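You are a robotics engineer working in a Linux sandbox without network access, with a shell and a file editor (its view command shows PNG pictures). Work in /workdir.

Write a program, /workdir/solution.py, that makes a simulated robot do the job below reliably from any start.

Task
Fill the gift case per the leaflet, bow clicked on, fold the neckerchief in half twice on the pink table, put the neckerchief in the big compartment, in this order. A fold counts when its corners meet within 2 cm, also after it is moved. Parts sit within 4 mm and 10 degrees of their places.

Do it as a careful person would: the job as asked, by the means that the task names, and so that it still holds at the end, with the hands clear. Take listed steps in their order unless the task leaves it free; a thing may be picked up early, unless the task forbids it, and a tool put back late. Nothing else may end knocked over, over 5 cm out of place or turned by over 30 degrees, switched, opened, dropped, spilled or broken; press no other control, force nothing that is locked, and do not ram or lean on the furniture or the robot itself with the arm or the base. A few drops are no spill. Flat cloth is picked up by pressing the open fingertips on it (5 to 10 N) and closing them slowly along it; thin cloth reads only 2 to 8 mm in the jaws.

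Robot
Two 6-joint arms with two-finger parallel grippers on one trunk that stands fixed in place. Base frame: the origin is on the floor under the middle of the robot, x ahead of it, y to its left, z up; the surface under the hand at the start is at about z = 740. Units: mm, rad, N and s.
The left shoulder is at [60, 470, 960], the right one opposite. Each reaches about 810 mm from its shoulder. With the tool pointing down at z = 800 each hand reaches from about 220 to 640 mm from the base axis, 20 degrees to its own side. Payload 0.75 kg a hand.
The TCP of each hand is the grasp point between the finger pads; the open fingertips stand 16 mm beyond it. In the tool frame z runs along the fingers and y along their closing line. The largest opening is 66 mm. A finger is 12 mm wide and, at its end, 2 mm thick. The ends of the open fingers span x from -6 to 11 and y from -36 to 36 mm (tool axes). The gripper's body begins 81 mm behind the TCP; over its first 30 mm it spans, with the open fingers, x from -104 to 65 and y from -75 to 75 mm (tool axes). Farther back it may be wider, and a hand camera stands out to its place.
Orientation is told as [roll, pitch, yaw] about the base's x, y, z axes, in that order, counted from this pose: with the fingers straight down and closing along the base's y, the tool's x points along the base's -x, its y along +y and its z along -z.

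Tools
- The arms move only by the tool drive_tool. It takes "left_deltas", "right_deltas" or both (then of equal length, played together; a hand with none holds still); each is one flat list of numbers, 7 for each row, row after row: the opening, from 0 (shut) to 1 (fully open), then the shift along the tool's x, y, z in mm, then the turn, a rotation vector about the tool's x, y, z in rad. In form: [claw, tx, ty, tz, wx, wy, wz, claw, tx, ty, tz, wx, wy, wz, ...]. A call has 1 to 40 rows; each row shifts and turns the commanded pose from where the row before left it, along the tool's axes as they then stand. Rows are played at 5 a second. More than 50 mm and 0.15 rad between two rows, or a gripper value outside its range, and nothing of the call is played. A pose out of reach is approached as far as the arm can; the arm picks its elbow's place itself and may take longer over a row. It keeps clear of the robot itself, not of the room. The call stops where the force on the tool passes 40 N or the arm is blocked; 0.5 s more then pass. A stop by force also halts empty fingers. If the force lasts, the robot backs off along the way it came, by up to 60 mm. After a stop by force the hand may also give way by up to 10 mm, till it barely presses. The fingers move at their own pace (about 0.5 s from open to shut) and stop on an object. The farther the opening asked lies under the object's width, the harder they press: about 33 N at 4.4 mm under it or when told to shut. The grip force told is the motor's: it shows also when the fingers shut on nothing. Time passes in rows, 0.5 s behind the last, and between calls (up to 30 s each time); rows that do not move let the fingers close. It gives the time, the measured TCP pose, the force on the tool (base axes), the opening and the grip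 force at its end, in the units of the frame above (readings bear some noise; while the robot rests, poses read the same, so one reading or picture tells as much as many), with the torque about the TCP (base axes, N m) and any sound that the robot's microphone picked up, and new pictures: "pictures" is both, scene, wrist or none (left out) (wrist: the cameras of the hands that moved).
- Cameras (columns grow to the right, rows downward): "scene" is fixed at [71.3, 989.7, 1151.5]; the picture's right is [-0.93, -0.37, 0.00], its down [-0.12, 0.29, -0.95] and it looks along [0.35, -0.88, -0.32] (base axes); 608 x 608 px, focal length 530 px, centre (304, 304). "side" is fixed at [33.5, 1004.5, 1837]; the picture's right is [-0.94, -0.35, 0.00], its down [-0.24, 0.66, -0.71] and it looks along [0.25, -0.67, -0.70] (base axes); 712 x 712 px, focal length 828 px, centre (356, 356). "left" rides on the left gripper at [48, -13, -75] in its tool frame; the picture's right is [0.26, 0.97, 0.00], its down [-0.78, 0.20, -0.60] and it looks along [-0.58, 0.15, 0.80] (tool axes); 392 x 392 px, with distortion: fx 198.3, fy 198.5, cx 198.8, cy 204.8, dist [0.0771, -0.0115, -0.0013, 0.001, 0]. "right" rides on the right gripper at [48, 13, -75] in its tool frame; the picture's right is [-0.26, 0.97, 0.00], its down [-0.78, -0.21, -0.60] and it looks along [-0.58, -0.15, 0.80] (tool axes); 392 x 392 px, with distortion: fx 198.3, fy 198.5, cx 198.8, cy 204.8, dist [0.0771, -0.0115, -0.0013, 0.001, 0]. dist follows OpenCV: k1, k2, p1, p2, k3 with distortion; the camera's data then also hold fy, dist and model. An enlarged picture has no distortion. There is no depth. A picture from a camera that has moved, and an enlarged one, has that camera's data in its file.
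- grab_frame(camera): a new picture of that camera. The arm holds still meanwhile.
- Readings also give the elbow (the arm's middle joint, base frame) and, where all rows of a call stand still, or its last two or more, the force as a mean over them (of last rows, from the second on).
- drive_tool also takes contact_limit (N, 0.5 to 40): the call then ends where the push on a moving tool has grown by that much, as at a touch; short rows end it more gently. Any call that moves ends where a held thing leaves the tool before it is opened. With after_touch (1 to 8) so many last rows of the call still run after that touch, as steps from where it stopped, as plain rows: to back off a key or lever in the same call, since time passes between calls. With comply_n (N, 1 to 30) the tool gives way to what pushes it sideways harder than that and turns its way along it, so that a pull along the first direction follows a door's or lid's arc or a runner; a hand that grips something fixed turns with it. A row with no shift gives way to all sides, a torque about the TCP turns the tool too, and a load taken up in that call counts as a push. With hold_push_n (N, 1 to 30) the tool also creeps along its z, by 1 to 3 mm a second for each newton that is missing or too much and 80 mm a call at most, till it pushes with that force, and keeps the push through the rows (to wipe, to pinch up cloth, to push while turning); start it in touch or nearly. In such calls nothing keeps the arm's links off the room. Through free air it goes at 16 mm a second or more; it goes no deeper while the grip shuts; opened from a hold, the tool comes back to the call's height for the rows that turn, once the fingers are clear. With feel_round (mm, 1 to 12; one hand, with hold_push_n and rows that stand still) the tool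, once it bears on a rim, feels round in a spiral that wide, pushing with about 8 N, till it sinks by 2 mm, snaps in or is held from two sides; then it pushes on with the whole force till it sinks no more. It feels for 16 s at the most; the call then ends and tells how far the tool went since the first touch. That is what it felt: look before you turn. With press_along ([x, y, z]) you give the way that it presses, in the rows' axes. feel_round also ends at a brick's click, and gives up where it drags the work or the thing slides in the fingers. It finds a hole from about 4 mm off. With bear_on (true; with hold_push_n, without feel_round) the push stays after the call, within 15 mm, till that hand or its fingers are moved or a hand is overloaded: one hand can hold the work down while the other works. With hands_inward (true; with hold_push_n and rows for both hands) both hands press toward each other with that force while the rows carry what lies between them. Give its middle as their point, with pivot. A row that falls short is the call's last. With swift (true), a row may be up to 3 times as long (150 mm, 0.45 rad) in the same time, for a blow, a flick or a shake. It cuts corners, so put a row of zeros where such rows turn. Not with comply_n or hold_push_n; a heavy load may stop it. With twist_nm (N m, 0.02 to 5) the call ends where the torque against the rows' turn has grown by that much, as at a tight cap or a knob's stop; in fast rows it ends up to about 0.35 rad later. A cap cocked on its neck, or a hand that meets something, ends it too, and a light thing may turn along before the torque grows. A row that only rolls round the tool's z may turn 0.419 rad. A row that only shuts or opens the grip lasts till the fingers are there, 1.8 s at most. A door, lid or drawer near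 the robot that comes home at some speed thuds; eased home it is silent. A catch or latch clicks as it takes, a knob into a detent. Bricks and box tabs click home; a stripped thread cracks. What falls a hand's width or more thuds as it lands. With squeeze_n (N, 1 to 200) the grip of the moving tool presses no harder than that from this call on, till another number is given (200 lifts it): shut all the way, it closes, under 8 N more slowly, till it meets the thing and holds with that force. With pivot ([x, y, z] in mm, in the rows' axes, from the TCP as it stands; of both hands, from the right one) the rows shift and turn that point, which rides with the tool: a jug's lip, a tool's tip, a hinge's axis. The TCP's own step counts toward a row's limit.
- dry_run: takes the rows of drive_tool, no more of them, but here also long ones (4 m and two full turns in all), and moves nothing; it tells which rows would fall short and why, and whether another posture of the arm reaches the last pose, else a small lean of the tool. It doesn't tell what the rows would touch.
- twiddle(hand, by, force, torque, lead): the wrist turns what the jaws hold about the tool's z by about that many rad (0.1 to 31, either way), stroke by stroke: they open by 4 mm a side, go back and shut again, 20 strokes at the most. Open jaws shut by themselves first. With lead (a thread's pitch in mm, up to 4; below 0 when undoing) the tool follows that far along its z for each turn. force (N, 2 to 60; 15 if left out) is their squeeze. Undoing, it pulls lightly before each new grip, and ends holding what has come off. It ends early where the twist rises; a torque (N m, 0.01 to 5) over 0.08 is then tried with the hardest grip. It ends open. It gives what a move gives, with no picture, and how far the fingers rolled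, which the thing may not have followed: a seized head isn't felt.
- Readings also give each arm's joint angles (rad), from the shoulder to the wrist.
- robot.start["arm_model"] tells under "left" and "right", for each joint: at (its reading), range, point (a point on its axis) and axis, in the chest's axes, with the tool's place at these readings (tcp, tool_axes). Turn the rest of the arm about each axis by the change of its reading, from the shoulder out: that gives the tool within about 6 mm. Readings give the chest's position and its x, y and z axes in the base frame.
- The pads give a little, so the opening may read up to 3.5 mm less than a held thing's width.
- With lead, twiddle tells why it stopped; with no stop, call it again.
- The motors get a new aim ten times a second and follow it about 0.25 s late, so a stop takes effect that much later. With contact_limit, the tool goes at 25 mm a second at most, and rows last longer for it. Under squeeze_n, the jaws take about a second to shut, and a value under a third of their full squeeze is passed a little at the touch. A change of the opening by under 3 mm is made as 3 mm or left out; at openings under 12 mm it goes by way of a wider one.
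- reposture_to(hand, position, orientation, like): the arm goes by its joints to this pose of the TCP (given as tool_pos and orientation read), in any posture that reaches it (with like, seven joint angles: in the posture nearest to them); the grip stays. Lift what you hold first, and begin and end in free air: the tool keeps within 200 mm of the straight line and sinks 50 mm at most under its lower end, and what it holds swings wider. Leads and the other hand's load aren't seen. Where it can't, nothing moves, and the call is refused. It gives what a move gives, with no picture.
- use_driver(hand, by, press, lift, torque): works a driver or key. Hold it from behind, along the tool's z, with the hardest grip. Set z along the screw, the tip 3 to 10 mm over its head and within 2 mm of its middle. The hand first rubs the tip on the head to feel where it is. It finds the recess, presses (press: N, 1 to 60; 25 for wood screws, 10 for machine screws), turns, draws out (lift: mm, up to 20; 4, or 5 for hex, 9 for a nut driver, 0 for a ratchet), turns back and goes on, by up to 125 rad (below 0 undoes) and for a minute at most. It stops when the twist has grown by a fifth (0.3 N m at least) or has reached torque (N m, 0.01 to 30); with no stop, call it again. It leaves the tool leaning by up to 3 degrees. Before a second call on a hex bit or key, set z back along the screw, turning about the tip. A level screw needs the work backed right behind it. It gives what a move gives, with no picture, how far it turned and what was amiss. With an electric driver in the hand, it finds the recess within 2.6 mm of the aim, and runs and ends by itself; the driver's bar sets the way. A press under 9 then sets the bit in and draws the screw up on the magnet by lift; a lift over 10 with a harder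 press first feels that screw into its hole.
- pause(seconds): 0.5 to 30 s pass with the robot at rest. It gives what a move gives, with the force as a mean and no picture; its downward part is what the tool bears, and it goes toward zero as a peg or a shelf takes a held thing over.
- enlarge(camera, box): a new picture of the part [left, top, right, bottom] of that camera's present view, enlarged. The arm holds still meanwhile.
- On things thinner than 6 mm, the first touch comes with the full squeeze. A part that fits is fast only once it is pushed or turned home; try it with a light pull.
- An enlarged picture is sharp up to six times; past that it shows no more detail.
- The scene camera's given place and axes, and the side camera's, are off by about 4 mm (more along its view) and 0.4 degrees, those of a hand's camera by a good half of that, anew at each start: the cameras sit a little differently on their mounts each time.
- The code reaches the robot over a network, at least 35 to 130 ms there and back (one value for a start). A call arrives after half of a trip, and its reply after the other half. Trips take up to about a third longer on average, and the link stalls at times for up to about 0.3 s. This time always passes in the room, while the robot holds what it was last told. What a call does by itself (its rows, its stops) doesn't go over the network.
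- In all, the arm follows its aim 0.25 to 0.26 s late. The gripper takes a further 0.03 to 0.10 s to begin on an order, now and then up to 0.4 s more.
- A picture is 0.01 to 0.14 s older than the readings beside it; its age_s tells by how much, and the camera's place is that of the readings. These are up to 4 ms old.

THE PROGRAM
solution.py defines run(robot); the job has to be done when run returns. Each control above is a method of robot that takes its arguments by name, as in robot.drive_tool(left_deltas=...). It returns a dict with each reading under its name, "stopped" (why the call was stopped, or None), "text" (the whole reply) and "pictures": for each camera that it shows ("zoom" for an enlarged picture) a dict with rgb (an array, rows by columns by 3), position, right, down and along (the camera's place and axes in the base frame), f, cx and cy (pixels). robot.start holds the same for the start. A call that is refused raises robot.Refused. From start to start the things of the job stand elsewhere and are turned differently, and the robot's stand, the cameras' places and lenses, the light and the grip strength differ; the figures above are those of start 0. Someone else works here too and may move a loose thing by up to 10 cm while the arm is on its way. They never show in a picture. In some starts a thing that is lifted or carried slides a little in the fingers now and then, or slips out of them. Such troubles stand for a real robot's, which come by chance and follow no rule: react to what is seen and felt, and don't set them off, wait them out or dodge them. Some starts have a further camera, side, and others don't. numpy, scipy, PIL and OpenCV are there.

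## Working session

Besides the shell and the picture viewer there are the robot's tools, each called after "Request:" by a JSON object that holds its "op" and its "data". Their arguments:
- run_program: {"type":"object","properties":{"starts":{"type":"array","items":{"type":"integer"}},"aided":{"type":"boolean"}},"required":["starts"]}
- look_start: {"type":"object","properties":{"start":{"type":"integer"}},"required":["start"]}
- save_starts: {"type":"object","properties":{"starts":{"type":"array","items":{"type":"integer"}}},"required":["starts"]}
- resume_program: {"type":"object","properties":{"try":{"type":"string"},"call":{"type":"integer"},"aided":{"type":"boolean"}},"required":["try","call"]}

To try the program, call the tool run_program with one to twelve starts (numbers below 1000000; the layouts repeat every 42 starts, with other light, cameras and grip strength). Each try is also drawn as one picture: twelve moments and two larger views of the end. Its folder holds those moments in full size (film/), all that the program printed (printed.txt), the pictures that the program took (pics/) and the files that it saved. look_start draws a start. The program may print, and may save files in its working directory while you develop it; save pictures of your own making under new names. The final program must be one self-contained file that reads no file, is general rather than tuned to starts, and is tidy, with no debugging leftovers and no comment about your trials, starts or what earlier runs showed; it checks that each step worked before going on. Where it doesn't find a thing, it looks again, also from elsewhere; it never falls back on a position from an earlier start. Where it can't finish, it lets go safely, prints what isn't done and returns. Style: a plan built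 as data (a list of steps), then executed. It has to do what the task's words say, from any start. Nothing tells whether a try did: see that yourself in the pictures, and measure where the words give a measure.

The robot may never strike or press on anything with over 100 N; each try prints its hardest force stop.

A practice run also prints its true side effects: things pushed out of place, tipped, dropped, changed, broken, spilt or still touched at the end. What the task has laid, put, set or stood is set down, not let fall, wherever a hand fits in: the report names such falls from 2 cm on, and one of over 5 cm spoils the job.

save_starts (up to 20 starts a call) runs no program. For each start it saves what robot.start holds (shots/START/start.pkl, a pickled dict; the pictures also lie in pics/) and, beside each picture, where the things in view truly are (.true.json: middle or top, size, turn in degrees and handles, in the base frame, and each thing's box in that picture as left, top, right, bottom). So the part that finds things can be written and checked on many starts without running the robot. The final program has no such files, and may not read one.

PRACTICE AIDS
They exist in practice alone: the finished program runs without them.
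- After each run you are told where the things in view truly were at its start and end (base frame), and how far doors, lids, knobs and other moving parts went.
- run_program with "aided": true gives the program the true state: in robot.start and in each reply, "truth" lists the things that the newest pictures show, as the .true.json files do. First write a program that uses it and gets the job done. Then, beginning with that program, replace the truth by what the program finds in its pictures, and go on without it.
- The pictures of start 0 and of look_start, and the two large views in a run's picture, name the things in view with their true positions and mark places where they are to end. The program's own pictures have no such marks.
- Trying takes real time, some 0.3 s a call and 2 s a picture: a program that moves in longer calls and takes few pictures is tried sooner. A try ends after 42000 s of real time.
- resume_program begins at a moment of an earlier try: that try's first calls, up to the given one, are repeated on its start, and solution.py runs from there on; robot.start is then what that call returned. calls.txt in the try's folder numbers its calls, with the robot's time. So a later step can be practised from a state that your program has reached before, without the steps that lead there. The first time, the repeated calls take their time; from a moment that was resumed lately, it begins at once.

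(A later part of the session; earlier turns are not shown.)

```bash
cd /workdir && cat src/s1_geometry.py src/s2_shapes.py src/s3_belief.py
```

```text
"""Fill the gift case, fold the neckerchief twice and lay it in the big compartment.

All things are known by shape and colour only.  Their places, and the errors of the arms and
cameras, are estimated together from outlines in the pictures.  Units: mm, rad, N.
"""
import contextlib
import copy
import functools
import itertools

import cv2
import numpy as np
from numpy.linalg import inv, norm
from scipy.spatial import ConvexHull
from scipy.spatial.transform import Rotation

# ---------------------------------------------------------------------------------------------
# Geometry and kinematics
# ---------------------------------------------------------------------------------------------

TABLE_Z = 740.0
UP = np.array([0.0, 0.0, 1.0])
TOOL_DOWN = np.diag([-1.0, 1.0, -1.0, 1.0])
FINGERTIP = np.array([4.5, 0.0, 16.0])
FULL_OPENING = 66.0

SHOULDERS = {"left": np.array([60.0, 470.0, 960.0]), "right": np.array([60.0, -470.0, 960.0])}
LINKS = np.array([[0, 0, 0], [0, 0, 0], [59.5, 0, 300], [0, 0, 0], [0, 0, 300], [0, 0, 199.75]])
AXES = np.eye(3)[[2, 1, 1, 2, 1, 2]]
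JOINT_MIN = np.array([-3.05, -1.81, 0.45, -3.05, 0.15, -3.05])
JOINT_MAX = np.array([3.05, 1.22, 2.9, 3.05, 2.19, 3.05])


class Trouble(Exception):
    """A step did not work out."""


class Slipped(Trouble):
    """A move ended early, since something gave way between the fingers."""


def frame(shift=(0, 0, 0), turn=(0, 0, 0)):
    pose = np.eye(4)
    pose[:3, :3] = cv2.Rodrigues(np.array(turn, float))[0]
    pose[:3, 3] = shift
    return pose


def yawed(angle):
    return frame(turn=(0, 0, angle))


def raised(pose, height):
    return frame((0, 0, height)) @ pose


def apply(pose, points):
    return np.asarray(points, float) @ pose[:3, :3].T + pose[:3, 3]


def turn_of(pose):
    return Rotation.from_matrix(pose[:3, :3]).as_rotvec()


def heading(vector):
    return np.arctan2(vector[1], vector[0])


def unit(vector):
    return vector / (norm(vector, axis=-1, keepdims=True) + 1e-12)


def best_of(options, merit, enough):
    """The first option whose merit is enough, or else the best."""
    rated = []
    for option in options:
        rated.append((merit(option), option))
        if rated[-1][0] >= enough:
            break
    return max(rated, key=lambda entry: entry[0])[1]


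def between(start, end, count):
    """Evenly spaced poses after start, up to end."""
    shift, turn = end[:3, 3] - start[:3, 3], turn_of(inv(start) @ end)
    return [frame(shift * k / count) @ start @ frame(turn=turn * k / count) for k in range(1, count + 1)]


def line(start, end, step, turn_step=0.1):
    shift, turn = end[:3, 3] - start[:3, 3], turn_of(inv(start) @ end)
    return between(start, end, int(max(norm(shift) / step, norm(turn) / turn_step)) + 1)


def link_frames(side, joints):
    frames = [frame(SHOULDERS[side])]
    for link, axis, angle in zip(LINKS, AXES, joints):
        frames.append(frames[-1] @ frame(link, axis * angle))
    return frames[1:]


def joints_for(side, pose):
    """Elbow-up joint angles for a tool pose; beyond reach the arm comes out straight."""
    wrist = pose[:3, 3] - LINKS[5, 2] * pose[:3, 2] - SHOULDERS[side]
    upper, fore, crank = norm(LINKS[2]), LINKS[4, 2], np.arctan2(LINKS[2, 0], LINKS[2, 2])
    bend = np.arccos(np.clip((wrist @ wrist - upper ** 2 - fore ** 2) / (2 * upper * fore), -1, 1))
    waist = heading(wrist)
    shoulder = (np.arctan2(norm(wrist[:2]), wrist[2]) - crank
                - np.arctan2(fore * np.sin(bend), upper + fore * np.cos(bend)))
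    elbow = bend + crank
    rest = (yawed(waist) @ frame(turn=(0, shoulder + elbow, 0))).T @ pose
    return np.array([waist, shoulder, elbow, heading(rest[:, 2]), np.arccos(np.clip(rest[2, 2], -1, 1)),
                     np.arctan2(rest[2, 1], -rest[2, 0])])


def joint_axes(frames):
    return np.array([f[:3, :3] @ axis for f, axis in zip(frames, AXES)]), np.array([f[:3, 3] for f in frames])


def gravity_torques(frames):
    axes, origins = joint_axes(frames)
    torques = np.zeros(6)
    for link, mass, centre in ((1, 0.8, (20, 0, 220)), (3, 0.7, (0, 0, 170)), (5, 0.9, (-10, 0, -110))):
        arms = apply(frames[link], centre) - origins
        torques[:link + 1] += (9.81e-3 * mass * (arms[:, 0] * axes[:, 1] - arms[:, 1] * axes[:, 0]))[:link + 1]
    return torques


# ---------------------------------------------------------------------------------------------
# What things look like
# ---------------------------------------------------------------------------------------------

# Mean and spread of (red over green, blue over green, brightness), as logarithms, in a picture
# that is balanced on the table top.
TABLE_RGB = np.array([195.0, 152.0, 143.0])
COLOURS = {
    "table": ((0.23, -0.055, -0.08), (0.04, 0.035, 0.2)),
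    "wood": ((0.28, -0.19, -1.0), (0.075, 0.05, 0.27)),
    "cream": ((0.055, -0.125, 0.15), (0.035, 0.04, 0.2)),
    "gold": ((0.29, -0.7, -0.55), (0.08, 0.14, 0.35)),
    "rack": ((0.04, -0.01, -0.72), (0.06, 0.035, 0.35)),
    "ply": ((0.24, -0.34, -0.4), (0.05, 0.055, 0.4)),
    "card": ((0.085, -0.1, -0.2), (0.05, 0.04, 0.3)),
    "black": ((0.09, -0.06, -1.28), (0.06, 0.04, 0.25)),
    "green": ((-0.22, -0.28, -0.6), (0.16, 0.08, 0.3)),
    "blue": ((-0.04, 0.32, -0.75), (0.14, 0.14, 0.3)),
    "rose": ((0.9, 0.25, -0.62), (0.2, 0.09, 0.25)),
    "amber": ((0.47, -0.92, -0.7), (0.1, 0.22, 0.25)),
    "red": ((1.08, 0.1, -0.95), (0.28, 0.08, 0.35)),
    "paper": ((0.05, -0.07, 0.18), (0.04, 0.045, 0.2)),
    "purple": ((0.31, 0.32, -0.2), (0.09, 0.2, 0.25)),
}
PALE = {"cream", "card", "paper"}


def block(xs, ys, zs):
    return np.array(list(itertools.product(xs, ys, zs)), float)


def wall(xs, ys, height, radius):
    """A block whose top and upright edges are rounded."""
    points = []
    for rise, swing in itertools.product(np.radians([0, 30, 60, 90]), np.radians([0, 45, 90])):
        dx, dy, dz = radius * (1 - np.array([np.cos(rise) * np.cos(swing), np.cos(rise) * np.sin(swing),
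                                             np.sin(rise)]))
        points.append(block((xs[0] + dx, xs[1] - dx), (ys[0] + dy, ys[1] - dy), (0, height - dz)))
    return np.vstack(points)


def turned(profile, centre=(0, 0), sides=20):
    """A round solid from (radius, height) pairs."""
    angles = np.arange(sides) * 2 * np.pi / sides
    return np.array([(centre[0] + r * np.cos(a), centre[1] + r * np.sin(a), z) for r, z in profile for a in angles])


class Shape:
    """A union of convex solids, each given as (corner points, colour name or None)."""

    def __init__(self, solids):
        self.points = np.vstack([points for points, _ in solids])
        self.colours = np.array([colour or "" for _, colour in solids], "U8")
        self.low, self.high = self.points.min(0), self.points.max(0)
        self.middle, self.radius = (self.low + self.high) / 2, norm(self.high - self.low) / 2
        planes, edges, self.first_planes, first_point = [], [], [], 0
        for solid, (points, _) in enumerate(solids):
            hull = ConvexHull(points)
            _, firsts, faces = np.unique(hull.equations.round(5) + 0.0, axis=0, return_index=True,
                                         return_inverse=True)
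            faces = faces.ravel() + len(planes)
            self.first_planes.append(len(planes))
            planes += list(hull.equations[firsts])
            for (face, corner), other in np.ndenumerate(hull.neighbors):
                if faces[face] < faces[other]:
                    ends = np.delete(hull.simplices[face], corner) + first_point
                    edges.append([*ends, faces[face], faces[other], solid])
            first_point += len(points)
        self.planes, self.edges = np.array(planes), np.array(edges)

    def distances(self, points):
        """From each point to each solid; negative inside, too small off its corners."""
        return np.maximum.reduceat(points @ self.planes[:, :3].T + self.planes[:, 3], self.first_planes, 1)

    def cast(self, origin, rays):
        """How far each ray goes till it meets a solid, and which one that is."""
        slopes = rays @ self.planes[:, :3].T + 1e-12
        reach = -(self.planes[:, :3] @ origin + self.planes[:, 3]) / slopes
        enter = np.maximum.reduceat(np.where(slopes < 0, reach, -np.inf), self.first_planes, 1)
        leave = np.minimum.reduceat(np.where(slopes > 0, reach, np.inf), self.first_planes, 1)
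        enter[(enter >= leave) | (enter <= 0)] = np.inf
        return enter.min(1), enter.argmin(1)


def centred(x, y, z):
    return block((-x / 2, x / 2), (-y / 2, y / 2), (-z / 2, z / 2))


def sheet(length, width):
    return Shape([(centred(length, width, 1.1) + 0.55 * UP, "purple")])


def bottle(liquid, cap):
    return Shape([(turned([(19, -45), (19, 12.5), (12, 20)]), liquid),
                  (turned([(12.4, 20), (12.4, 42.5), (11.7, 44.3), (10, 45)]), cap)])


def petal(profile, width, eighths):
    """A flat solid from (radius, height) pairs, turned by so many eighths of a circle."""
    return apply(yawed(eighths * np.pi / 4), [(r, y, z) for r, z in profile for y in (-width / 2, width / 2)])


def fingers(opening):
    """Both fingers in the tool frame."""
    blade = np.vstack([block((-0.65, 9.7), (0, 0.25), (16,)), block((20.1,), (3.7, 22.5), (-35,)),
                       block((-25.9,), (7, 11), (-55,))])
    knuckle = np.vstack([block((21.4 + 7.1 * np.cos(a),), (9.6, 25), (-48.8 + 7.1 * np.sin(a),))
                         for a in np.radians([-10, 20, 50, 80, 110, 150, 200])])
    root = np.vstack([block((28.2,), (9.1, 26), (-49.8,)), block((-29,), (6, 25), (-55, -70)),
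                      block((23,), (9.1, 27), (-70,))])
    return Shape([((points + (0, opening / 2, 0)) * (1, side, 1), colour) for side in (1, -1)
                  for points, colour in ((blade, "black"), (knuckle, "black"), (root, None))])


# The case's frame lies on the table under its middle; x points to the wall with pin and clip.
FLOOR, RIM, PIN_X, CLIP_Y = 6.0, 36.0, 138.6, -60.0
CASE = Shape([(block((-135, 135), (-100, 100), (0, FLOOR)), "cream"),
              (wall((-142, -135), (-107, 107), RIM, 2.5), "wood"), (wall((135, 142), (-107, 107), RIM, 2.5), "wood"),
              (wall((-142, 142), (-107, -100), RIM, 2.5), "wood"), (wall((-142, 142), (100, 107), RIM, 2.5), "wood"),
              (turned([(2.5, RIM), (2.5, 43), (1.5, 44)], (PIN_X, 0), 12), "gold"),
              (block((135, 142), (-89, -31), (RIM, 50)), "gold")]
             + [(block((-135, -131), (y + 2.4 * s, y + 5.4 * s), (FLOOR, 34)), "wood")
                for y in (-50, 0, 50) for s in (1, -1)]
             + [(block((-79 + 2.9 * s, -79 + 5.9 * s), (96 * end, 100 * end), (FLOOR, 34)), "wood")
                for end in (1, -1) for s in (1, -1)])
LONG_RACK = Shape([(block((-110, 110), (-18, 18), (0, 18)), "rack")])
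SHORT_RACK = Shape([(block((-34, 34), (-66, 66), (0, 18)), "rack")])
LEAFLET = Shape([(np.vstack([block((0, 5), (-210, 210), (0,)), block((122, 127), (-210, 210), (265,))]), "paper"),
                 (np.vstack([block((8, 193), (-170, 170), (0,)), block((118,), (-170, 170), (230,))]), None)])
LEAFLET_FOOT = Shape([(block((0, 16), (-210, 210), (0, 10)), "paper")])
TABLE = Shape([(block((205, 955), (-900, 900), (TABLE_Z - 40, TABLE_Z)), "table")])
STAND = Shape([(block((-300, 160), (-700, 700), (760, 840)), None)])

# Each loose part's frame lies in its middle.
LONG_DIVIDER = Shape([(centred(199, 5, 38), "ply")]
                     + [(block((x - 5.4, x + 5.4), (2.5 * face, 6.5 * face), (-19, 9)), "wood")
                        for x in (-50, 0, 50) for face in (1, -1)])
SHORT_DIVIDER = Shape([(centred(53, 4, 38), "ply")])
CLOTH = sheet(340, 340)
CARD = Shape([(centred(50, 2, 42), "card")])
BOW = Shape([(turned([(8.1, -12), (8.1, 0)]), "red")]
            + [(petal([(3, 1.5), (12.5, -1.9), (16.5, -0.4), (19.2, 2.6), (17.8, 5), (13.4, 4.7)], 8.2, k), "red")
               for k in range(8)]
            + [(petal([(3, 0), (14.4, 0.4), (15.4, 9.6), (13.9, 13), (7.8, 14.8), (0, 9.8)], 0.6, k + 0.5), "red")
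               for k in range(8)])

# The rail that the fingers run on, and the arm's bulk, by the link that carries it.
RAIL = block((-20, 20), (-75, 75), (-70, -85, -100))
ARM_SHAPES = {1: Shape([(block((-35, 35), (-50, 50), (-120, 80)), None), (block((-20, 20), (-25, 25), (0, 300)), None)]),
              3: Shape([(block((-28, 28), (-48, 48), (-25, 110)), None), (block((-24, 24), (-30, 30), (110, 315)), None)]),
              5: Shape([(block((-33, 33), (-80, 80), (-102, -70)), None), (block((-28, 28), (-32, 32), (-205, -102)), None),
                        (block((-118, -25), (-26, 26), (-148, -97)), None), (block((49, 70), (-25, 25), (-102, -76)), None)])}


# ---------------------------------------------------------------------------------------------
# Where things are: one Kalman filter over all poses and all errors of the arms and cameras
# ---------------------------------------------------------------------------------------------

def on_table(shift, turn):
    """The spread of a pose that can only slide and turn on a level surface."""
    return shift, shift, 0, 0, 0, turn


def twists(axes, origins):
    """Motions (velocity at the base origin, spin) for turns about the given lines."""
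    return np.c_[np.cross(origins, axes), axes].T


def free_twists(axes, origin):
    return np.c_[np.r_[axes, np.zeros((3, 3))], twists(axes.T, origin)]


class Belief:
    def __init__(self):
        self.mean, self.cov = np.zeros(0), np.zeros((0, 0))

    def add(self, spread):
        slots = np.arange(len(spread)) + len(self.mean)
        self.mean, self.cov = np.pad(self.mean, (0, len(spread))), np.pad(self.cov, (0, len(spread)))
        self.loosen(slots, spread)
        return slots

    def clone(self, slots):
        order = np.r_[np.arange(len(self.mean)), slots]
        self.mean, self.cov = self.mean[order], self.cov[np.ix_(order, order)]
        return np.arange(len(order) - len(slots), len(order))

    def loosen(self, slots, spread):
        self.cov[slots, slots] += np.square(spread)

    def measure(self, slopes, surprise, noise):
        gain = self.cov @ slopes / (slopes @ self.cov @ slopes + noise ** 2)
        self.mean, self.cov = self.mean + gain * surprise, self.cov - np.outer(gain, slopes @ self.cov)

    def fade(self, slots, spread, keep=0.0):
        """Keeps only a share of what is known about these slots."""
        self.mean[slots] *= keep
        self.cov[slots] *= keep
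        self.cov[:, slots] *= keep
        self.loosen(slots, np.array(spread) * np.sqrt(1 - keep ** 2))


class Node:
    """An uncertain pose, relative to a parent or to the base."""

    def __init__(self, belief, parent, anchor, spread, shape=None, name=""):
        self.belief, self.parent, self.anchor, self.shape, self.name = belief, parent, anchor, shape, name
        self.slots = belief.add(spread)

    def put(self, parent, anchor, spread):
        self.parent, self.anchor = parent, anchor
        self.belief.fade(self.slots, spread)

    def loosen(self, spread):
        self.belief.loosen(self.slots, spread)

    def local(self):
        change = self.belief.mean[self.slots]
        return frame(self.anchor[:3, 3] + change[:3], change[3:]) @ frame(-self.anchor[:3, 3]) @ self.anchor

    def pose(self):
        return self.parent.pose() @ self.local() if self.parent else self.local()

    def motions(self):
        """How the pose moves with each number of the belief."""
        motions = self.parent.motions() if self.parent else np.zeros((6, len(self.belief.mean)))
        axes = self.parent.pose()[:3, :3] if self.parent else np.eye(3)
        motions[:, self.slots] = free_twists(axes, self.pose()[:3, 3])
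        return motions


class Tool:
    """Where a hand truly is: its joint readings, corrected for their offsets and a displaced mount."""
    WOBBLE = (0.5, 0.5, 0.4, 0.0025, 0.0025, 0.002)

    def __init__(self, belief, side):
        self.belief, self.side = belief, side
        self.offsets = belief.add([0.03, 0.025, 0.025, 0.04, 0.04, 0.04])
        self.mount = Node(belief, None, frame(SHOULDERS[side]), (9, 9, 5, 0.008, 0.008, 0))
        self.wobble = belief.add(self.WOBBLE)
        self.joints, self.opening = np.zeros(6), FULL_OPENING

    def read(self, reply):
        pose = frame(reply[self.side + "_tool_pos"],
                     Rotation.from_euler("xyz", reply[self.side + "_orientation"]).as_rotvec()) @ TOOL_DOWN
        joints = joints_for(self.side, pose)
        self.belief.fade(self.wobble, self.WOBBLE, 0.8 * np.exp(-norm(joints - self.joints) / 0.7))
        self.joints, self.opening = joints, reply[self.side + "_opening"]

    def errors(self):
        """The corrections at the arm's foot, in its joints and at its tip."""
        mean = self.belief.mean
        return (self.mount.local() @ frame(-SHOULDERS[self.side]), mean[self.offsets],
                frame(*mean[self.wobble].reshape(2, 3)))

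    def frames(self):
        foot, offsets, tip = self.errors()
        frames = [foot @ f for f in link_frames(self.side, self.joints + offsets)]
        return frames[:-1] + [frames[-1] @ tip]

    def pose(self):
        return self.frames()[-1]

    def motions(self):
        frames, motions = self.frames(), self.mount.motions()
        motions[:, self.offsets] = twists(*joint_axes(frames))
        motions[:, self.wobble] = free_twists(frames[-1][:3, :3], frames[-1][:3, 3])
        return motions

    def feel_height(self, point, surprise):
        """Takes in that this point of the hand is so much higher than was believed."""
        self.belief.measure(np.r_[UP, np.cross(point, UP)] @ self.motions(), surprise, 0.7)

    def readings_at(self, pose):
        """What the joints read when the hand truly is at pose."""
        foot, offsets, tip = self.errors()
        return joints_for(self.side, inv(foot) @ pose @ inv(tip)) - offsets
```

```bash
cd /workdir && cat src/s4_vision.py src/s5_arm.py
```

```text
# ---------------------------------------------------------------------------------------------
# Pictures
# ---------------------------------------------------------------------------------------------

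def sample(image, pixels):
    return cv2.remap(image, pixels.astype(np.float32), None, cv2.INTER_LINEAR, borderMode=cv2.BORDER_REPLICATE)


def tint(rgb):
    logs = np.log((rgb + 20) / np.float32(TABLE_RGB.mean() + 20))
    return np.stack([logs[..., 0] - logs[..., 1], logs[..., 2] - logs[..., 1], logs.mean(-1)], -1)


def likeness(tints, colour):
    mean, spread = np.array(COLOURS[colour], np.float32)
    red, blue, light = ((tints[..., k] - mean[k]) / spread[k] for k in range(3))
    if colour in ("table", "cream"):  # these often lie in shadow
        light = np.maximum(light, 0.55 * light)
    return np.square(np.square(6 / (6 + red * red + blue * blue + light * light)))


class View:
    """A picture, balanced on the table's colour, with the camera that took it."""
    STRANGE = 0.0002  # the likeness of any pixel to colours that are not listed

    def __init__(self, picture, camera, balance=1.0, arms=()):
        self.camera, self.pose, self.arms = camera, camera.pose(), list(arms)
        self.rgb = cv2.GaussianBlur((np.asarray(picture["rgb"]) * balance).astype(np.float32), (0, 0), 0.7)
        self.size = np.array(self.rgb.shape[1::-1])
        self.focal = np.array([picture["f"], picture.get("fy", picture["f"])])
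        self.centre = np.array([picture["cx"], picture["cy"]]) - 0.5
        self.distortion = np.array(picture.get("dist", np.zeros(5)), float)
        self.tints, self.masks = tint(self.rgb), {}

    def keep(self):
        """Unties a hand camera's view from the arm, so that it stays of use when that moves on."""
        self.camera = copy.copy(self.camera)
        tool = self.camera.parent = copy.copy(self.camera.parent)
        tool.wobble = tool.belief.clone(tool.wobble)
        return self

    def project(self, points):
        local = apply(inv(self.pose), points)
        x, y = np.moveaxis(local[..., :2] / np.maximum(local[..., 2:], 1e-3), -1, 0)
        k1, k2, p1, p2, _ = self.distortion
        r2 = np.minimum(x * x + y * y, 3)
        gain = 1 + k1 * r2 + k2 * r2 * r2 + np.clip(2 * (p1 * y + p2 * x), -0.1, 0.1)
        return np.stack([x * gain + p2 * r2, y * gain + p1 * r2], -1) * self.focal + self.centre

    def rays(self, pixels):
        flat = (np.asarray(pixels, float) - self.centre) / self.focal
        if self.distortion.any():
            flat = cv2.undistortPoints(flat[:, None], np.eye(3), self.distortion)[:, 0]
        return unit(np.c_[flat, np.ones(len(flat))]) @ self.pose[:3, :3].T

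    def shows(self, pixels, margin=0):
        return ((pixels > margin) & (pixels < self.size - 1 - margin)).all(-1)

    def grid(self, count):
        steps = (np.arange(count) + 0.5) / count
        return np.stack(np.meshgrid(steps, steps), -1).reshape(-1, 2) * self.size

    def likeness_to_any(self):
        return sum(likeness(self.tints, colour) for colour in COLOURS)

    def chance(self, pixels, colour, against=""):
        """The chance that these pixels have the colour rather than the other one, or any other."""
        if (colour, against) not in self.masks:
            own = likeness(self.tints, colour)
            if against:
                total = own + likeness(self.tints, against)
            else:
                total = self.likeness_to_any - sum(likeness(self.tints, name) for name in PALE - {colour} if colour in PALE)
            self.masks[colour, against] = np.uint8(255 * own / (total + self.STRANGE))
        return sample(self.masks[colour, against], pixels) / np.float32(255)


def cast(view, scene, pixels):
    """For each pixel: distance, index in the scene, solid and colour of what should be seen there."""
    rays, eye = view.rays(pixels), view.pose[:3, 3]
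    depth, colour = np.full(len(rays), np.inf), np.full(len(rays), "", "U8")
    index, solid = np.full((2, len(rays)), -1)
    for k, (shape, pose) in enumerate(scene):
        near = np.flatnonzero(norm(np.cross(rays, apply(pose, shape.middle) - eye), axis=1) < shape.radius)
        if len(near):
            reach, hit = shape.cast(apply(inv(pose), eye), rays[near] @ pose[:3, :3])
            closer = reach < depth[near]
            near, hit = near[closer], hit[closer]
            depth[near], index[near], solid[near], colour[near] = reach[closer], k, hit, shape.colours[hit]
    return depth, index, solid, colour


class Outline:
    """Points on the visible outline of a shape, with the colours expected on both sides."""

    def __init__(self, view, shape, pose, others, count=300):
        self.view = view
        eye = view.pose[:3, 3]
        facing = shape.planes[:, :3] @ apply(inv(pose), eye) + shape.planes[:, 3] > 0
        edges = shape.edges[facing[shape.edges[:, 2]] != facing[shape.edges[:, 3]]]
        starts, ends = apply(pose, shape.points[edges[:, 0]]), apply(pose, shape.points[edges[:, 1]])
        lengths = np.r_[0, np.cumsum(norm(ends - starts, axis=1))]
        along = np.interp((np.arange(4000) + 0.5) / 4000 * lengths[-1], lengths, np.arange(len(lengths)))
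        edge = along.astype(int)
        points = starts[edge] + (ends - starts)[edge] * (along - edge)[:, None]
        pixels = view.project(points)
        tangents = view.project(points + unit(ends - starts)[edge] * lengths[-1] / 4000) - pixels
        run = np.cumsum(norm(tangents, axis=1) * view.shows(pixels, 5))
        keep = np.flatnonzero(np.diff(run // max(2.5, run[-1] / count), prepend=0))
        self.points, self.pixels, self.normals = points[keep], pixels[keep], unit(tangents[keep] @ [[0, 1], [-1, 0]])
        self.pairs, self.trust = [], np.zeros(0)
        if len(keep):
            self.keep_visible(edges[edge[keep], 4], [(shape, pose)] + others)

    def keep_visible(self, solids, scene):
        view = self.view
        sides = np.r_[self.pixels - 1.2 * self.normals, self.pixels + 1.2 * self.normals]
        depth, index, solid, colour = (a.reshape(2, -1) for a in cast(view, scene, sides))
        own = (index == 0) & (solid == solids)
        flip = own[1]
        self.normals[flip] *= -1
        depth[:, flip], colour[:, flip] = depth[::-1, flip], colour[::-1, flip]
        distance = norm(self.points - view.pose[:3, 3], axis=1)
        keep = ((own[0] != own[1]) & (colour[0] != colour[1]) & (colour[0] != "")
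                & (depth[1] > distance * (1 - 8 / view.focal[0]) - 3))
        self.points, self.pixels, self.normals = self.points[keep], self.pixels[keep], self.normals[keep]
        inner, outer = colour[:, keep]
        self.pairs = [(pair, (inner == pair[0]) & (outer == pair[1])) for pair in sorted(set(zip(inner, outer)))]
        self.trust = np.where(outer == "", 0.3, 1.0)
        self.scale = view.focal[0] / distance[keep]
        self.beyond = 3.0 * self.scale[:, None] * self.normals
        if len(self):
            self.beyond[cast(view, scene, self.pixels + 1.4 * self.beyond)[3] != outer] = 0

    def __len__(self):
        return len(self.points)

    def telling(self):
        """How much this view can tell about the shape, from 0 to 1."""
        return min(1.0, self.trust.sum() / 50)

    def contrast(self, pixels, gap):
        """How well the colours on both sides of trial places (point, trial, 2) fit, from 0 to 1."""
        fit = np.zeros(pixels.shape[:2])
        for pair, chosen in self.pairs:
            places, step = pixels[chosen], gap * self.normals[chosen, None]
            outside = self.view.chance(places + step, *pair)
            if pair == ("wood", "table"):  # a glint on the rim looks like a strip of the table
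                outside = np.maximum(outside, self.view.chance(places + step + self.beyond[chosen, None], *pair))
            fit[chosen] = self.view.chance(places - step, *pair) * (1 - outside)
        return fit

    def match(self, reach):
        """For each point, the offset of the best edge along its normal, and how good that is."""
        steps = np.arange(-reach - 2, reach + 3)
        pixels = self.pixels[:, None] + steps[:, None] * self.normals[:, None]
        across = (self.normals @ [[0, 1], [-1, 0]])[:, None]
        profile = sum(sample(self.view.rgb, pixels + k * across) for k in (-1, 0, 1)) / 3
        slope = norm(profile[:, 2:] - profile[:, :-2], axis=2) / 2
        before, here, after = slope[:, :-2], slope[:, 1:-1], slope[:, 2:]
        contrast = np.maximum(self.contrast(pixels[:, 2:-2], 2.2), 0.1)
        quality = ((here >= before) & (here > after)) * np.clip(here / 6, 0, 1) * contrast
        offsets = steps[2:-2] + np.clip((before - after) / np.minimum(before - 2 * here + after, -1e-6) / 2, -1, 1)
        best = (quality * here ** 0.3 * np.exp(-0.5 * (offsets / reach) ** 2)).argmax(1)
        rows = np.arange(len(self))
        return offsets[rows, best], quality[rows, best]

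    def flows(self):
        """How each point moves in the picture for a motion of the shape: (point, 2, 6)."""
        slopes = np.stack([self.view.project(self.points + 0.01 * axis) - self.pixels for axis in np.eye(3)], -1) * 100
        return np.concatenate([slopes, np.cross(self.points[:, None], slopes)], -1)


def search(outlines, flows, dice):
    """The mix of the flows (for each outline: point, 2, mode), each of unit spread, that fits best."""
    slopes = [np.einsum("pi,pim->pm", outline.normals, flow) for outline, flow in zip(outlines, flows)]
    weights = unit(np.array([outline.telling() + 1e-6 for outline in outlines])) ** 2
    squares, modes = np.linalg.eigh(sum(slope.T @ slope / len(slope) for slope in slopes))
    modes = modes[:, squares > 1.5][:, -8:]
    count = modes.shape[1]
    mean, root, best = np.zeros(count), np.eye(count) * 1.2, np.zeros((1, count))
    for _ in range(7 if squares[-1] > 4 else 0):
        trials = np.r_[best[:1], mean + dice.standard_normal((300, count)) @ root.T]
        blurs = [norm(slope @ modes @ root) / np.sqrt(len(slope)) for slope in slopes]
        scores = -0.006 * np.square(trials).sum(1)
        for outline, flow, blur, weight in zip(outlines, flows, blurs, weights):
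            pixels = outline.pixels[:, None] + (flow @ modes @ trials.T).transpose(0, 2, 1)
            contrast = outline.contrast(pixels, 2.2) + outline.contrast(pixels, max(2.2, 0.5 * blur))
            scores += weight * outline.trust @ contrast / outline.trust.sum()
        best = trials[np.argsort(-scores)[:25]]
        mean, root = best[:8].mean(0), np.linalg.cholesky(np.cov(best.T) * 1.2 + 1e-6 * np.eye(count))
        if max(blurs) < 1.5:
            break
    return modes @ best[0]


def refine(outlines, flows, now, reach):
    """Moves the outlines onto edges within reach: (mix of the flows, information, share of each that fits)."""
    matches, change = [outline.match(reach) for outline in outlines], now
    for scale in (reach, reach / 2, reach / 3, reach / 3):
        information, pull, shares = np.eye(len(now)), 0.0, []
        for outline, flow, (offsets, quality) in zip(outlines, flows, matches):
            slopes, noise = np.einsum("pi,pim->pm", outline.normals, flow), np.hypot(0.55, 0.25 * outline.scale)
            misses = offsets - slopes @ (change - now)
            confirmed = np.where(quality > 0.25, abs(misses) < 2.5 * noise, 0.5 * (quality > 0.05) * (abs(misses) < noise))
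            shares.append(outline.trust @ confirmed / outline.trust.sum())
            weights = quality * outline.trust / (1 + (misses / np.maximum(scale, noise)) ** 2) ** 2
            weights /= noise ** 2 * max(1.0, outline.trust.sum() / 40)
            information = information + slopes.T @ (weights[:, None] * slopes)
            pull = pull + slopes.T @ (weights * (offsets + slopes @ now))
        change = np.linalg.solve(information, pull)
    return change, information, np.array(shares)


UNSEEN = 0.36  # the share that is credited to an outline which no view shows


def fit(views, node, scene, dice, need):
    """Fits the node's outline to all views at once; gives the share of it that they confirm.

    The belief takes the result over if that is as much as needed.
    """
    belief, share = node.belief, UNSEEN
    prior, certainty = belief.mean, 0.0
    for reach in (0, 6, 3, 2):
        outlines = []
        for view in views:
            view.pose = view.camera.pose()
            others = scene + [entry for entry in view.arms if entry[0] is not node.shape]
            outlines.append(Outline(view, node.shape, node.pose(), others, 400 if reach else 130))
        outlines = [outline for outline in outlines if len(outline) >= 8]
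        if not outlines:
            share = 0.0 if reach else UNSEEN
            break
        views = [outline.view for outline in outlines]
        effect = np.vstack([node.motions() - view.camera.motions() for view in views])
        values, vectors = np.linalg.eigh(effect @ belief.cov @ effect.T)
        spreads = np.sqrt(np.maximum(values, 0) + 1e-10)
        effect = vectors.T @ effect / spreads[:, None]
        gain = belief.cov @ effect.T
        flows = [outline.flows() @ root for outline, root in zip(outlines, np.split(vectors * spreads, len(views)))]
        if reach:
            change, information, shares = refine(outlines, flows, effect @ (belief.mean - prior), reach)
            certainty = gain @ (np.eye(len(change)) - inv(information)) @ gain.T
            weights = [outline.telling() for outline in outlines] * (0.4 + shares)
            share = (weights @ shares + 0.25 * UNSEEN) / (weights.sum() + 0.25)
        else:
            change = search(outlines, flows, dice)
        belief.mean = prior + gain @ change
    else:  # DEV
        [trace(o.view, node, o, s) for o, s in zip(outlines, shares)]  # DEV
    belief.mean, belief.cov = (belief.mean, belief.cov - certainty) if share >= need else (prior, belief.cov)
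    for view in views:
        view.pose = view.camera.pose()
    return share


class TableMap:
    """Colours seen over the table, layer by layer, as several views agree on them."""
    CELL = 4.0
    XS, YS = np.arange(150, 950, CELL), np.arange(-850, 850, CELL)

    def __init__(self, views, known=()):
        self.views, self.layers = views, {}
        self.depths = [np.minimum(cast(view, view.arms + [(STAND, np.eye(4)), *known], view.grid(100))[0], 1e4)
                       for view in views]
        patches = cv2.findContours(cv2.erode(np.uint8(self.layer("table", 1) > 0.3), np.ones((7, 7))),
                                   cv2.RETR_EXTERNAL, cv2.CHAIN_APPROX_SIMPLE)[0]
        patches = [patch for patch in patches if cv2.contourArea(patch) > 300]
        self.top = np.full((len(self.XS), len(self.YS)), not patches, np.uint8)
        if patches:
            cv2.fillConvexPoly(self.top, cv2.convexHull(np.vstack(patches)), 1)
        self.top &= np.any([norm(self.grid(0) - shoulder, axis=2) < 850 for shoulder in SHOULDERS.values()], 0)

    def grid(self, height):
        return np.stack(np.meshgrid(self.XS, self.YS, [TABLE_Z + height], indexing="ij"), -1)[:, :, 0]

    def layer(self, colour, height):
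        if height not in self.layers:
            seen, total, grid = dict.fromkeys(COLOURS, 0), 0.6, self.grid(height)
            for view, depth in zip(self.views, self.depths):
                at, distance = np.float32(view.project(grid)), norm(grid - view.pose[:3, 3], axis=2)
                free = cv2.erode(depth.reshape(100, 100).astype(np.float32), np.ones((3, 3)))
                sharpness = np.float32(np.minimum(1, 2.5 * view.focal[0] / distance) ** 2)
                weight = view.shows(at) * (sample(free, at / view.size * 100 - 0.5) > distance) * sharpness
                seen, total = {name: seen[name] + view.chance(at, name) * weight for name in seen}, total + weight
            seen["rack"] += seen["ply"]  # it is partly hidden by the dividers that stand in it
            self.layers[height] = {name: seen[name] / total for name in seen}
        return self.layers[height][colour]

    def find(self, shape, colours, stances, count=4):
        """The likeliest poses of a shape as (score, pose); stances are its poses over the origin."""
        found = []
        half = int(shape.radius / self.CELL) + 5
        steps = np.arange(-half, half + 1) * self.CELL
        for stance, yaws in stances:
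            top = apply(stance, shape.points)[:, 2].max()
            slices = []
            for height in [h for h in (1, 14, 30, 54, 120, 200) if h < top]:
                grid = np.stack(np.meshgrid(steps, steps, [height], indexing="ij"), -1).reshape(-1, 3)
                distances = shape.distances(apply(inv(stance), grid))
                for colour in colours:
                    distance = distances[:, shape.colours == colour].min(1).reshape(len(steps), -1)
                    inside, around = distance < 1, (distance > 6) & (distance < 20)
                    if inside.any():
                        kernel = inside / inside.sum() - 0.7 * around / around.sum()
                        slices.append((self.layer(colour, height), kernel.astype(np.float32)))
            for yaw in yaws:
                spin = cv2.getRotationMatrix2D((half, half), np.degrees(yaw), 1)
                scores = sum(cv2.filter2D(layer, -1, cv2.warpAffine(kernel, spin, kernel.shape),
                                          borderType=cv2.BORDER_CONSTANT) for layer, kernel in slices)
                scores *= self.top / len(slices)
                for _ in range(count):
                    i, j = np.unravel_index(scores.argmax(), scores.shape)
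                    found.append((scores[i, j], frame((self.XS[i], self.YS[j], TABLE_Z), (0, 0, yaw)) @ stance))
                    scores[max(i - 6, 0):i + 7, max(j - 6, 0):j + 7] = -1
        best = []
        for score, pose in sorted(found, key=lambda entry: -entry[0]):
            if all(norm(pose[:3, 3] - other[:3, 3]) > 25 or pose[2, :3] @ other[2, :3] < 0.9 for _, other in best):
                best.append((score, pose))
        return best[:count]


# ---------------------------------------------------------------------------------------------
# Moving an arm
# ---------------------------------------------------------------------------------------------

class Arm:
    """Drives one soft arm: each joint is aimed past its goal by its sag and its friction."""
    SAG = np.array([0, -0.0025, -0.0015, -0.024, -0.005, 0])
    PLAY = np.array([0.0018, 0.0023, 0.001, 0.0024, 0.003, 0.0025])
    PLAY_PER_LOAD = np.array([0, 0.0015, 0.0013, 0, 0.004, 0])
    GIVE = 0.0028  # rad for each N m

    def __init__(self, robot, belief, side):
        self.robot, self.side, self.sign, self.tool = robot, side, np.sign(SHOULDERS[side][1]), Tool(belief, side)
        self.hand = Node(belief, self.tool, np.eye(4), np.zeros(6), name=side + " hand")
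        self.grip, self.bias, self.held, self.heard = FULL_OPENING, np.zeros(6), None, ""
        self.read(robot.start)
        self.command, self.in_step = self.tool.joints, False

    def read(self, reply):
        if self.hand.shape is None or abs(reply[self.side + "_opening"] - self.tool.opening) > 0.05:
            self.hand.shape = fingers(reply[self.side + "_opening"])
        self.tool.read(reply)
        self.force = np.array(reply[self.side + "_ft_force"])  # DEV
        self.squeeze = reply[self.side + "_finger_force"]
        self.heard += str(reply.get("heard", ""))

    def pose(self):
        return self.tool.pose()

    def shapes(self):
        frames = self.tool.frames()
        return [(shape, frames[link]) for link, shape in [*ARM_SHAPES.items(), (5, self.hand.shape)]]

    def tip(self):
        return apply(self.pose(), FINGERTIP)

    def leeway(self, pose):
        """How far the joints are from their limits at that pose."""
        joints = self.tool.readings_at(pose)
        return min((joints - JOINT_MIN).min(), (JOINT_MAX - joints).min())

    def reaches(self, pose):
        return self.leeway(pose) > 0.03

    def allowed(self, joints):
        """The nearest command that the robot takes: within the joints' ranges, and clear of its stand."""
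        joints = np.clip(joints, JOINT_MIN - 0.1 * (JOINT_MIN > 0), JOINT_MAX)
        pose = link_frames(self.side, joints)[-1]
        lack = 22.5 - STAND.distances(apply(pose, RAIL)).min()
        return joints_for(self.side, frame((lack, 0, 0)) @ pose) if lack > 0 else joints

    def friction(self, joints):
        """The middle and half the width of the band of commands in which the joints stay there."""
        load = gravity_torques(link_frames(self.side, joints))
        return joints + self.bias + self.SAG * load, self.PLAY + self.PLAY_PER_LOAD * abs(load)

    def aims(self, path):
        """Commands that first take up the play and then lead the joints along the path."""
        middle, play = self.friction(self.tool.joints)
        lead, last, aims = np.clip((self.command - middle) / play, -1, 1), self.tool.joints, []
        for joints in path:
            lead = np.clip(lead + (joints - last) / 0.001, -1, 1)
            if not aims:
                aims.append(middle + 0.8 * lead * play)
            middle, play = self.friction(joints)
            aims.append(middle + lead * play)
            last = joints
        return [self.allowed(aim) for aim in aims]

    def follow(self, path, grips=None, learn=0.0, **options):
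        drive({self: path}, {self: grips}, learn, **options)

    def move(self, pose, step=8.0, learn=0.0, **options):
        """Goes in a straight line, by step mm a row."""
        self.follow([self.tool.readings_at(p) for p in line(self.pose(), pose, step)], learn=learn, **options)

    def settle(self, pose, tolerance=1.2, point=FINGERTIP, height=4.5):
        """Lines the point of the tool up over its goal.  It sinks with each try, to keep the play on one side."""
        for attempt in range(5):
            goal = within_reach(self, raised(pose, height * (1 - attempt / 4)))
            self.move(goal, learn=0.5 if attempt else 0.75)
            miss = apply(self.pose(), point) - apply(goal, point)
            if norm(miss * (1, 1, 0.5)) < tolerance * (1 + attempt / 5):
                break
        note("settle", attempt, miss, turn_of(self.pose() @ inv(goal)) * 1e3)  # DEV

    def bent(self, joints, force):
        """The joint readings to aim at so that the hand, held at these, pushes with the force."""
        frames = link_frames(self.side, joints)
        axes, origins = joint_axes(frames)
        return joints + self.GIVE * np.cross(axes, frames[-1][:3, 3] - origins) @ force / 1000

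    def push(self, force, path=None, grips=None):
        """Pushes on what the hand touches with the given force, and keeps that up along the poses of a path."""
        if path is None:
            self.follow([self.bent(self.tool.joints, share * force) for share in (0.4, 0.7, 1, 1)])
        else:
            self.follow([self.bent(self.tool.readings_at(pose), force) for pose in path], grips)

    def set_grip(self, opening, **options):
        self.grip = opening
        self.read(self.robot.drive_tool(**{self.side + "_deltas": [opening / FULL_OPENING] + [0] * 6}, **options))

    def resync(self):
        """Makes the robot's commanded pose equal to ours again; in free air only."""
        self.command, self.in_step = np.clip(self.friction(self.tool.joints)[0], JOINT_MIN, JOINT_MAX), True
        pose = link_frames(self.side, self.command)[-1]
        angles = Rotation.from_matrix((pose @ TOOL_DOWN)[:3, :3]).as_euler("xyz")
        self.read(self.robot.reposture_to(hand=self.side, position=pose[:3, 3].tolist(), orientation=angles.tolist()))


def drive(paths, grips, learn=0.0, **options):
    """Plays equally long paths of joint readings on one or both arms, with an opening for each step if given.

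    learn is how much of the final miss goes into the arms' bias.
    """
    rows = {arm: [] for arm in paths}
    for k, aims in enumerate(zip(*[arm.aims(path) for arm, path in paths.items()])):
        legs = [[link_frames(arm.side, joints)[-1] for joints in (arm.command, aim)] for arm, aim in zip(paths, aims)]
        count = max(len(line(*leg, 48, 0.145)) for leg in legs)
        for arm, aim, (start, end) in zip(paths, aims, legs):
            arm.command = aim
            if k and grips.get(arm) is not None:
                arm.grip = grips[arm][k - 1]
            shift, turn = (inv(start) @ end)[:3, 3] / count, turn_of(inv(start) @ end) / count
            rows[arm] += [[arm.grip / FULL_OPENING, *apply(frame(turn=-turn * i), shift), *turn] for i in range(count)]
    play(rows, **options)
    for arm, path in paths.items():
        arm.bias = np.clip(arm.bias + learn * (path[-1] - arm.tool.joints), -0.025, 0.025)


def play(rows, **options):
    """Sends equally many rows of drive_tool to one or both arms."""
    robot, count = next((arm.robot, len(own)) for arm, own in rows.items())
    for first in range(0, count, 40):
        deltas = {arm.side + "_deltas": np.ravel(own[first:first + 40]).tolist() for arm, own in rows.items()}
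        reply = robot.drive_tool(**deltas, **options)
        for arm in rows:
            arm.grip = deltas[arm.side + "_deltas"][-7] * FULL_OPENING
            arm.read(reply)
        record(reply)  # DEV
        if reply["stopped"] or "now the measured one" in reply["text"] or "out of reach" in reply["text"]:
            for arm in rows:
                arm.command, arm.in_step = arm.tool.joints, False
            raise (Slipped if "left the tool" in reply["text"] else Trouble)("the arm was stopped")
```

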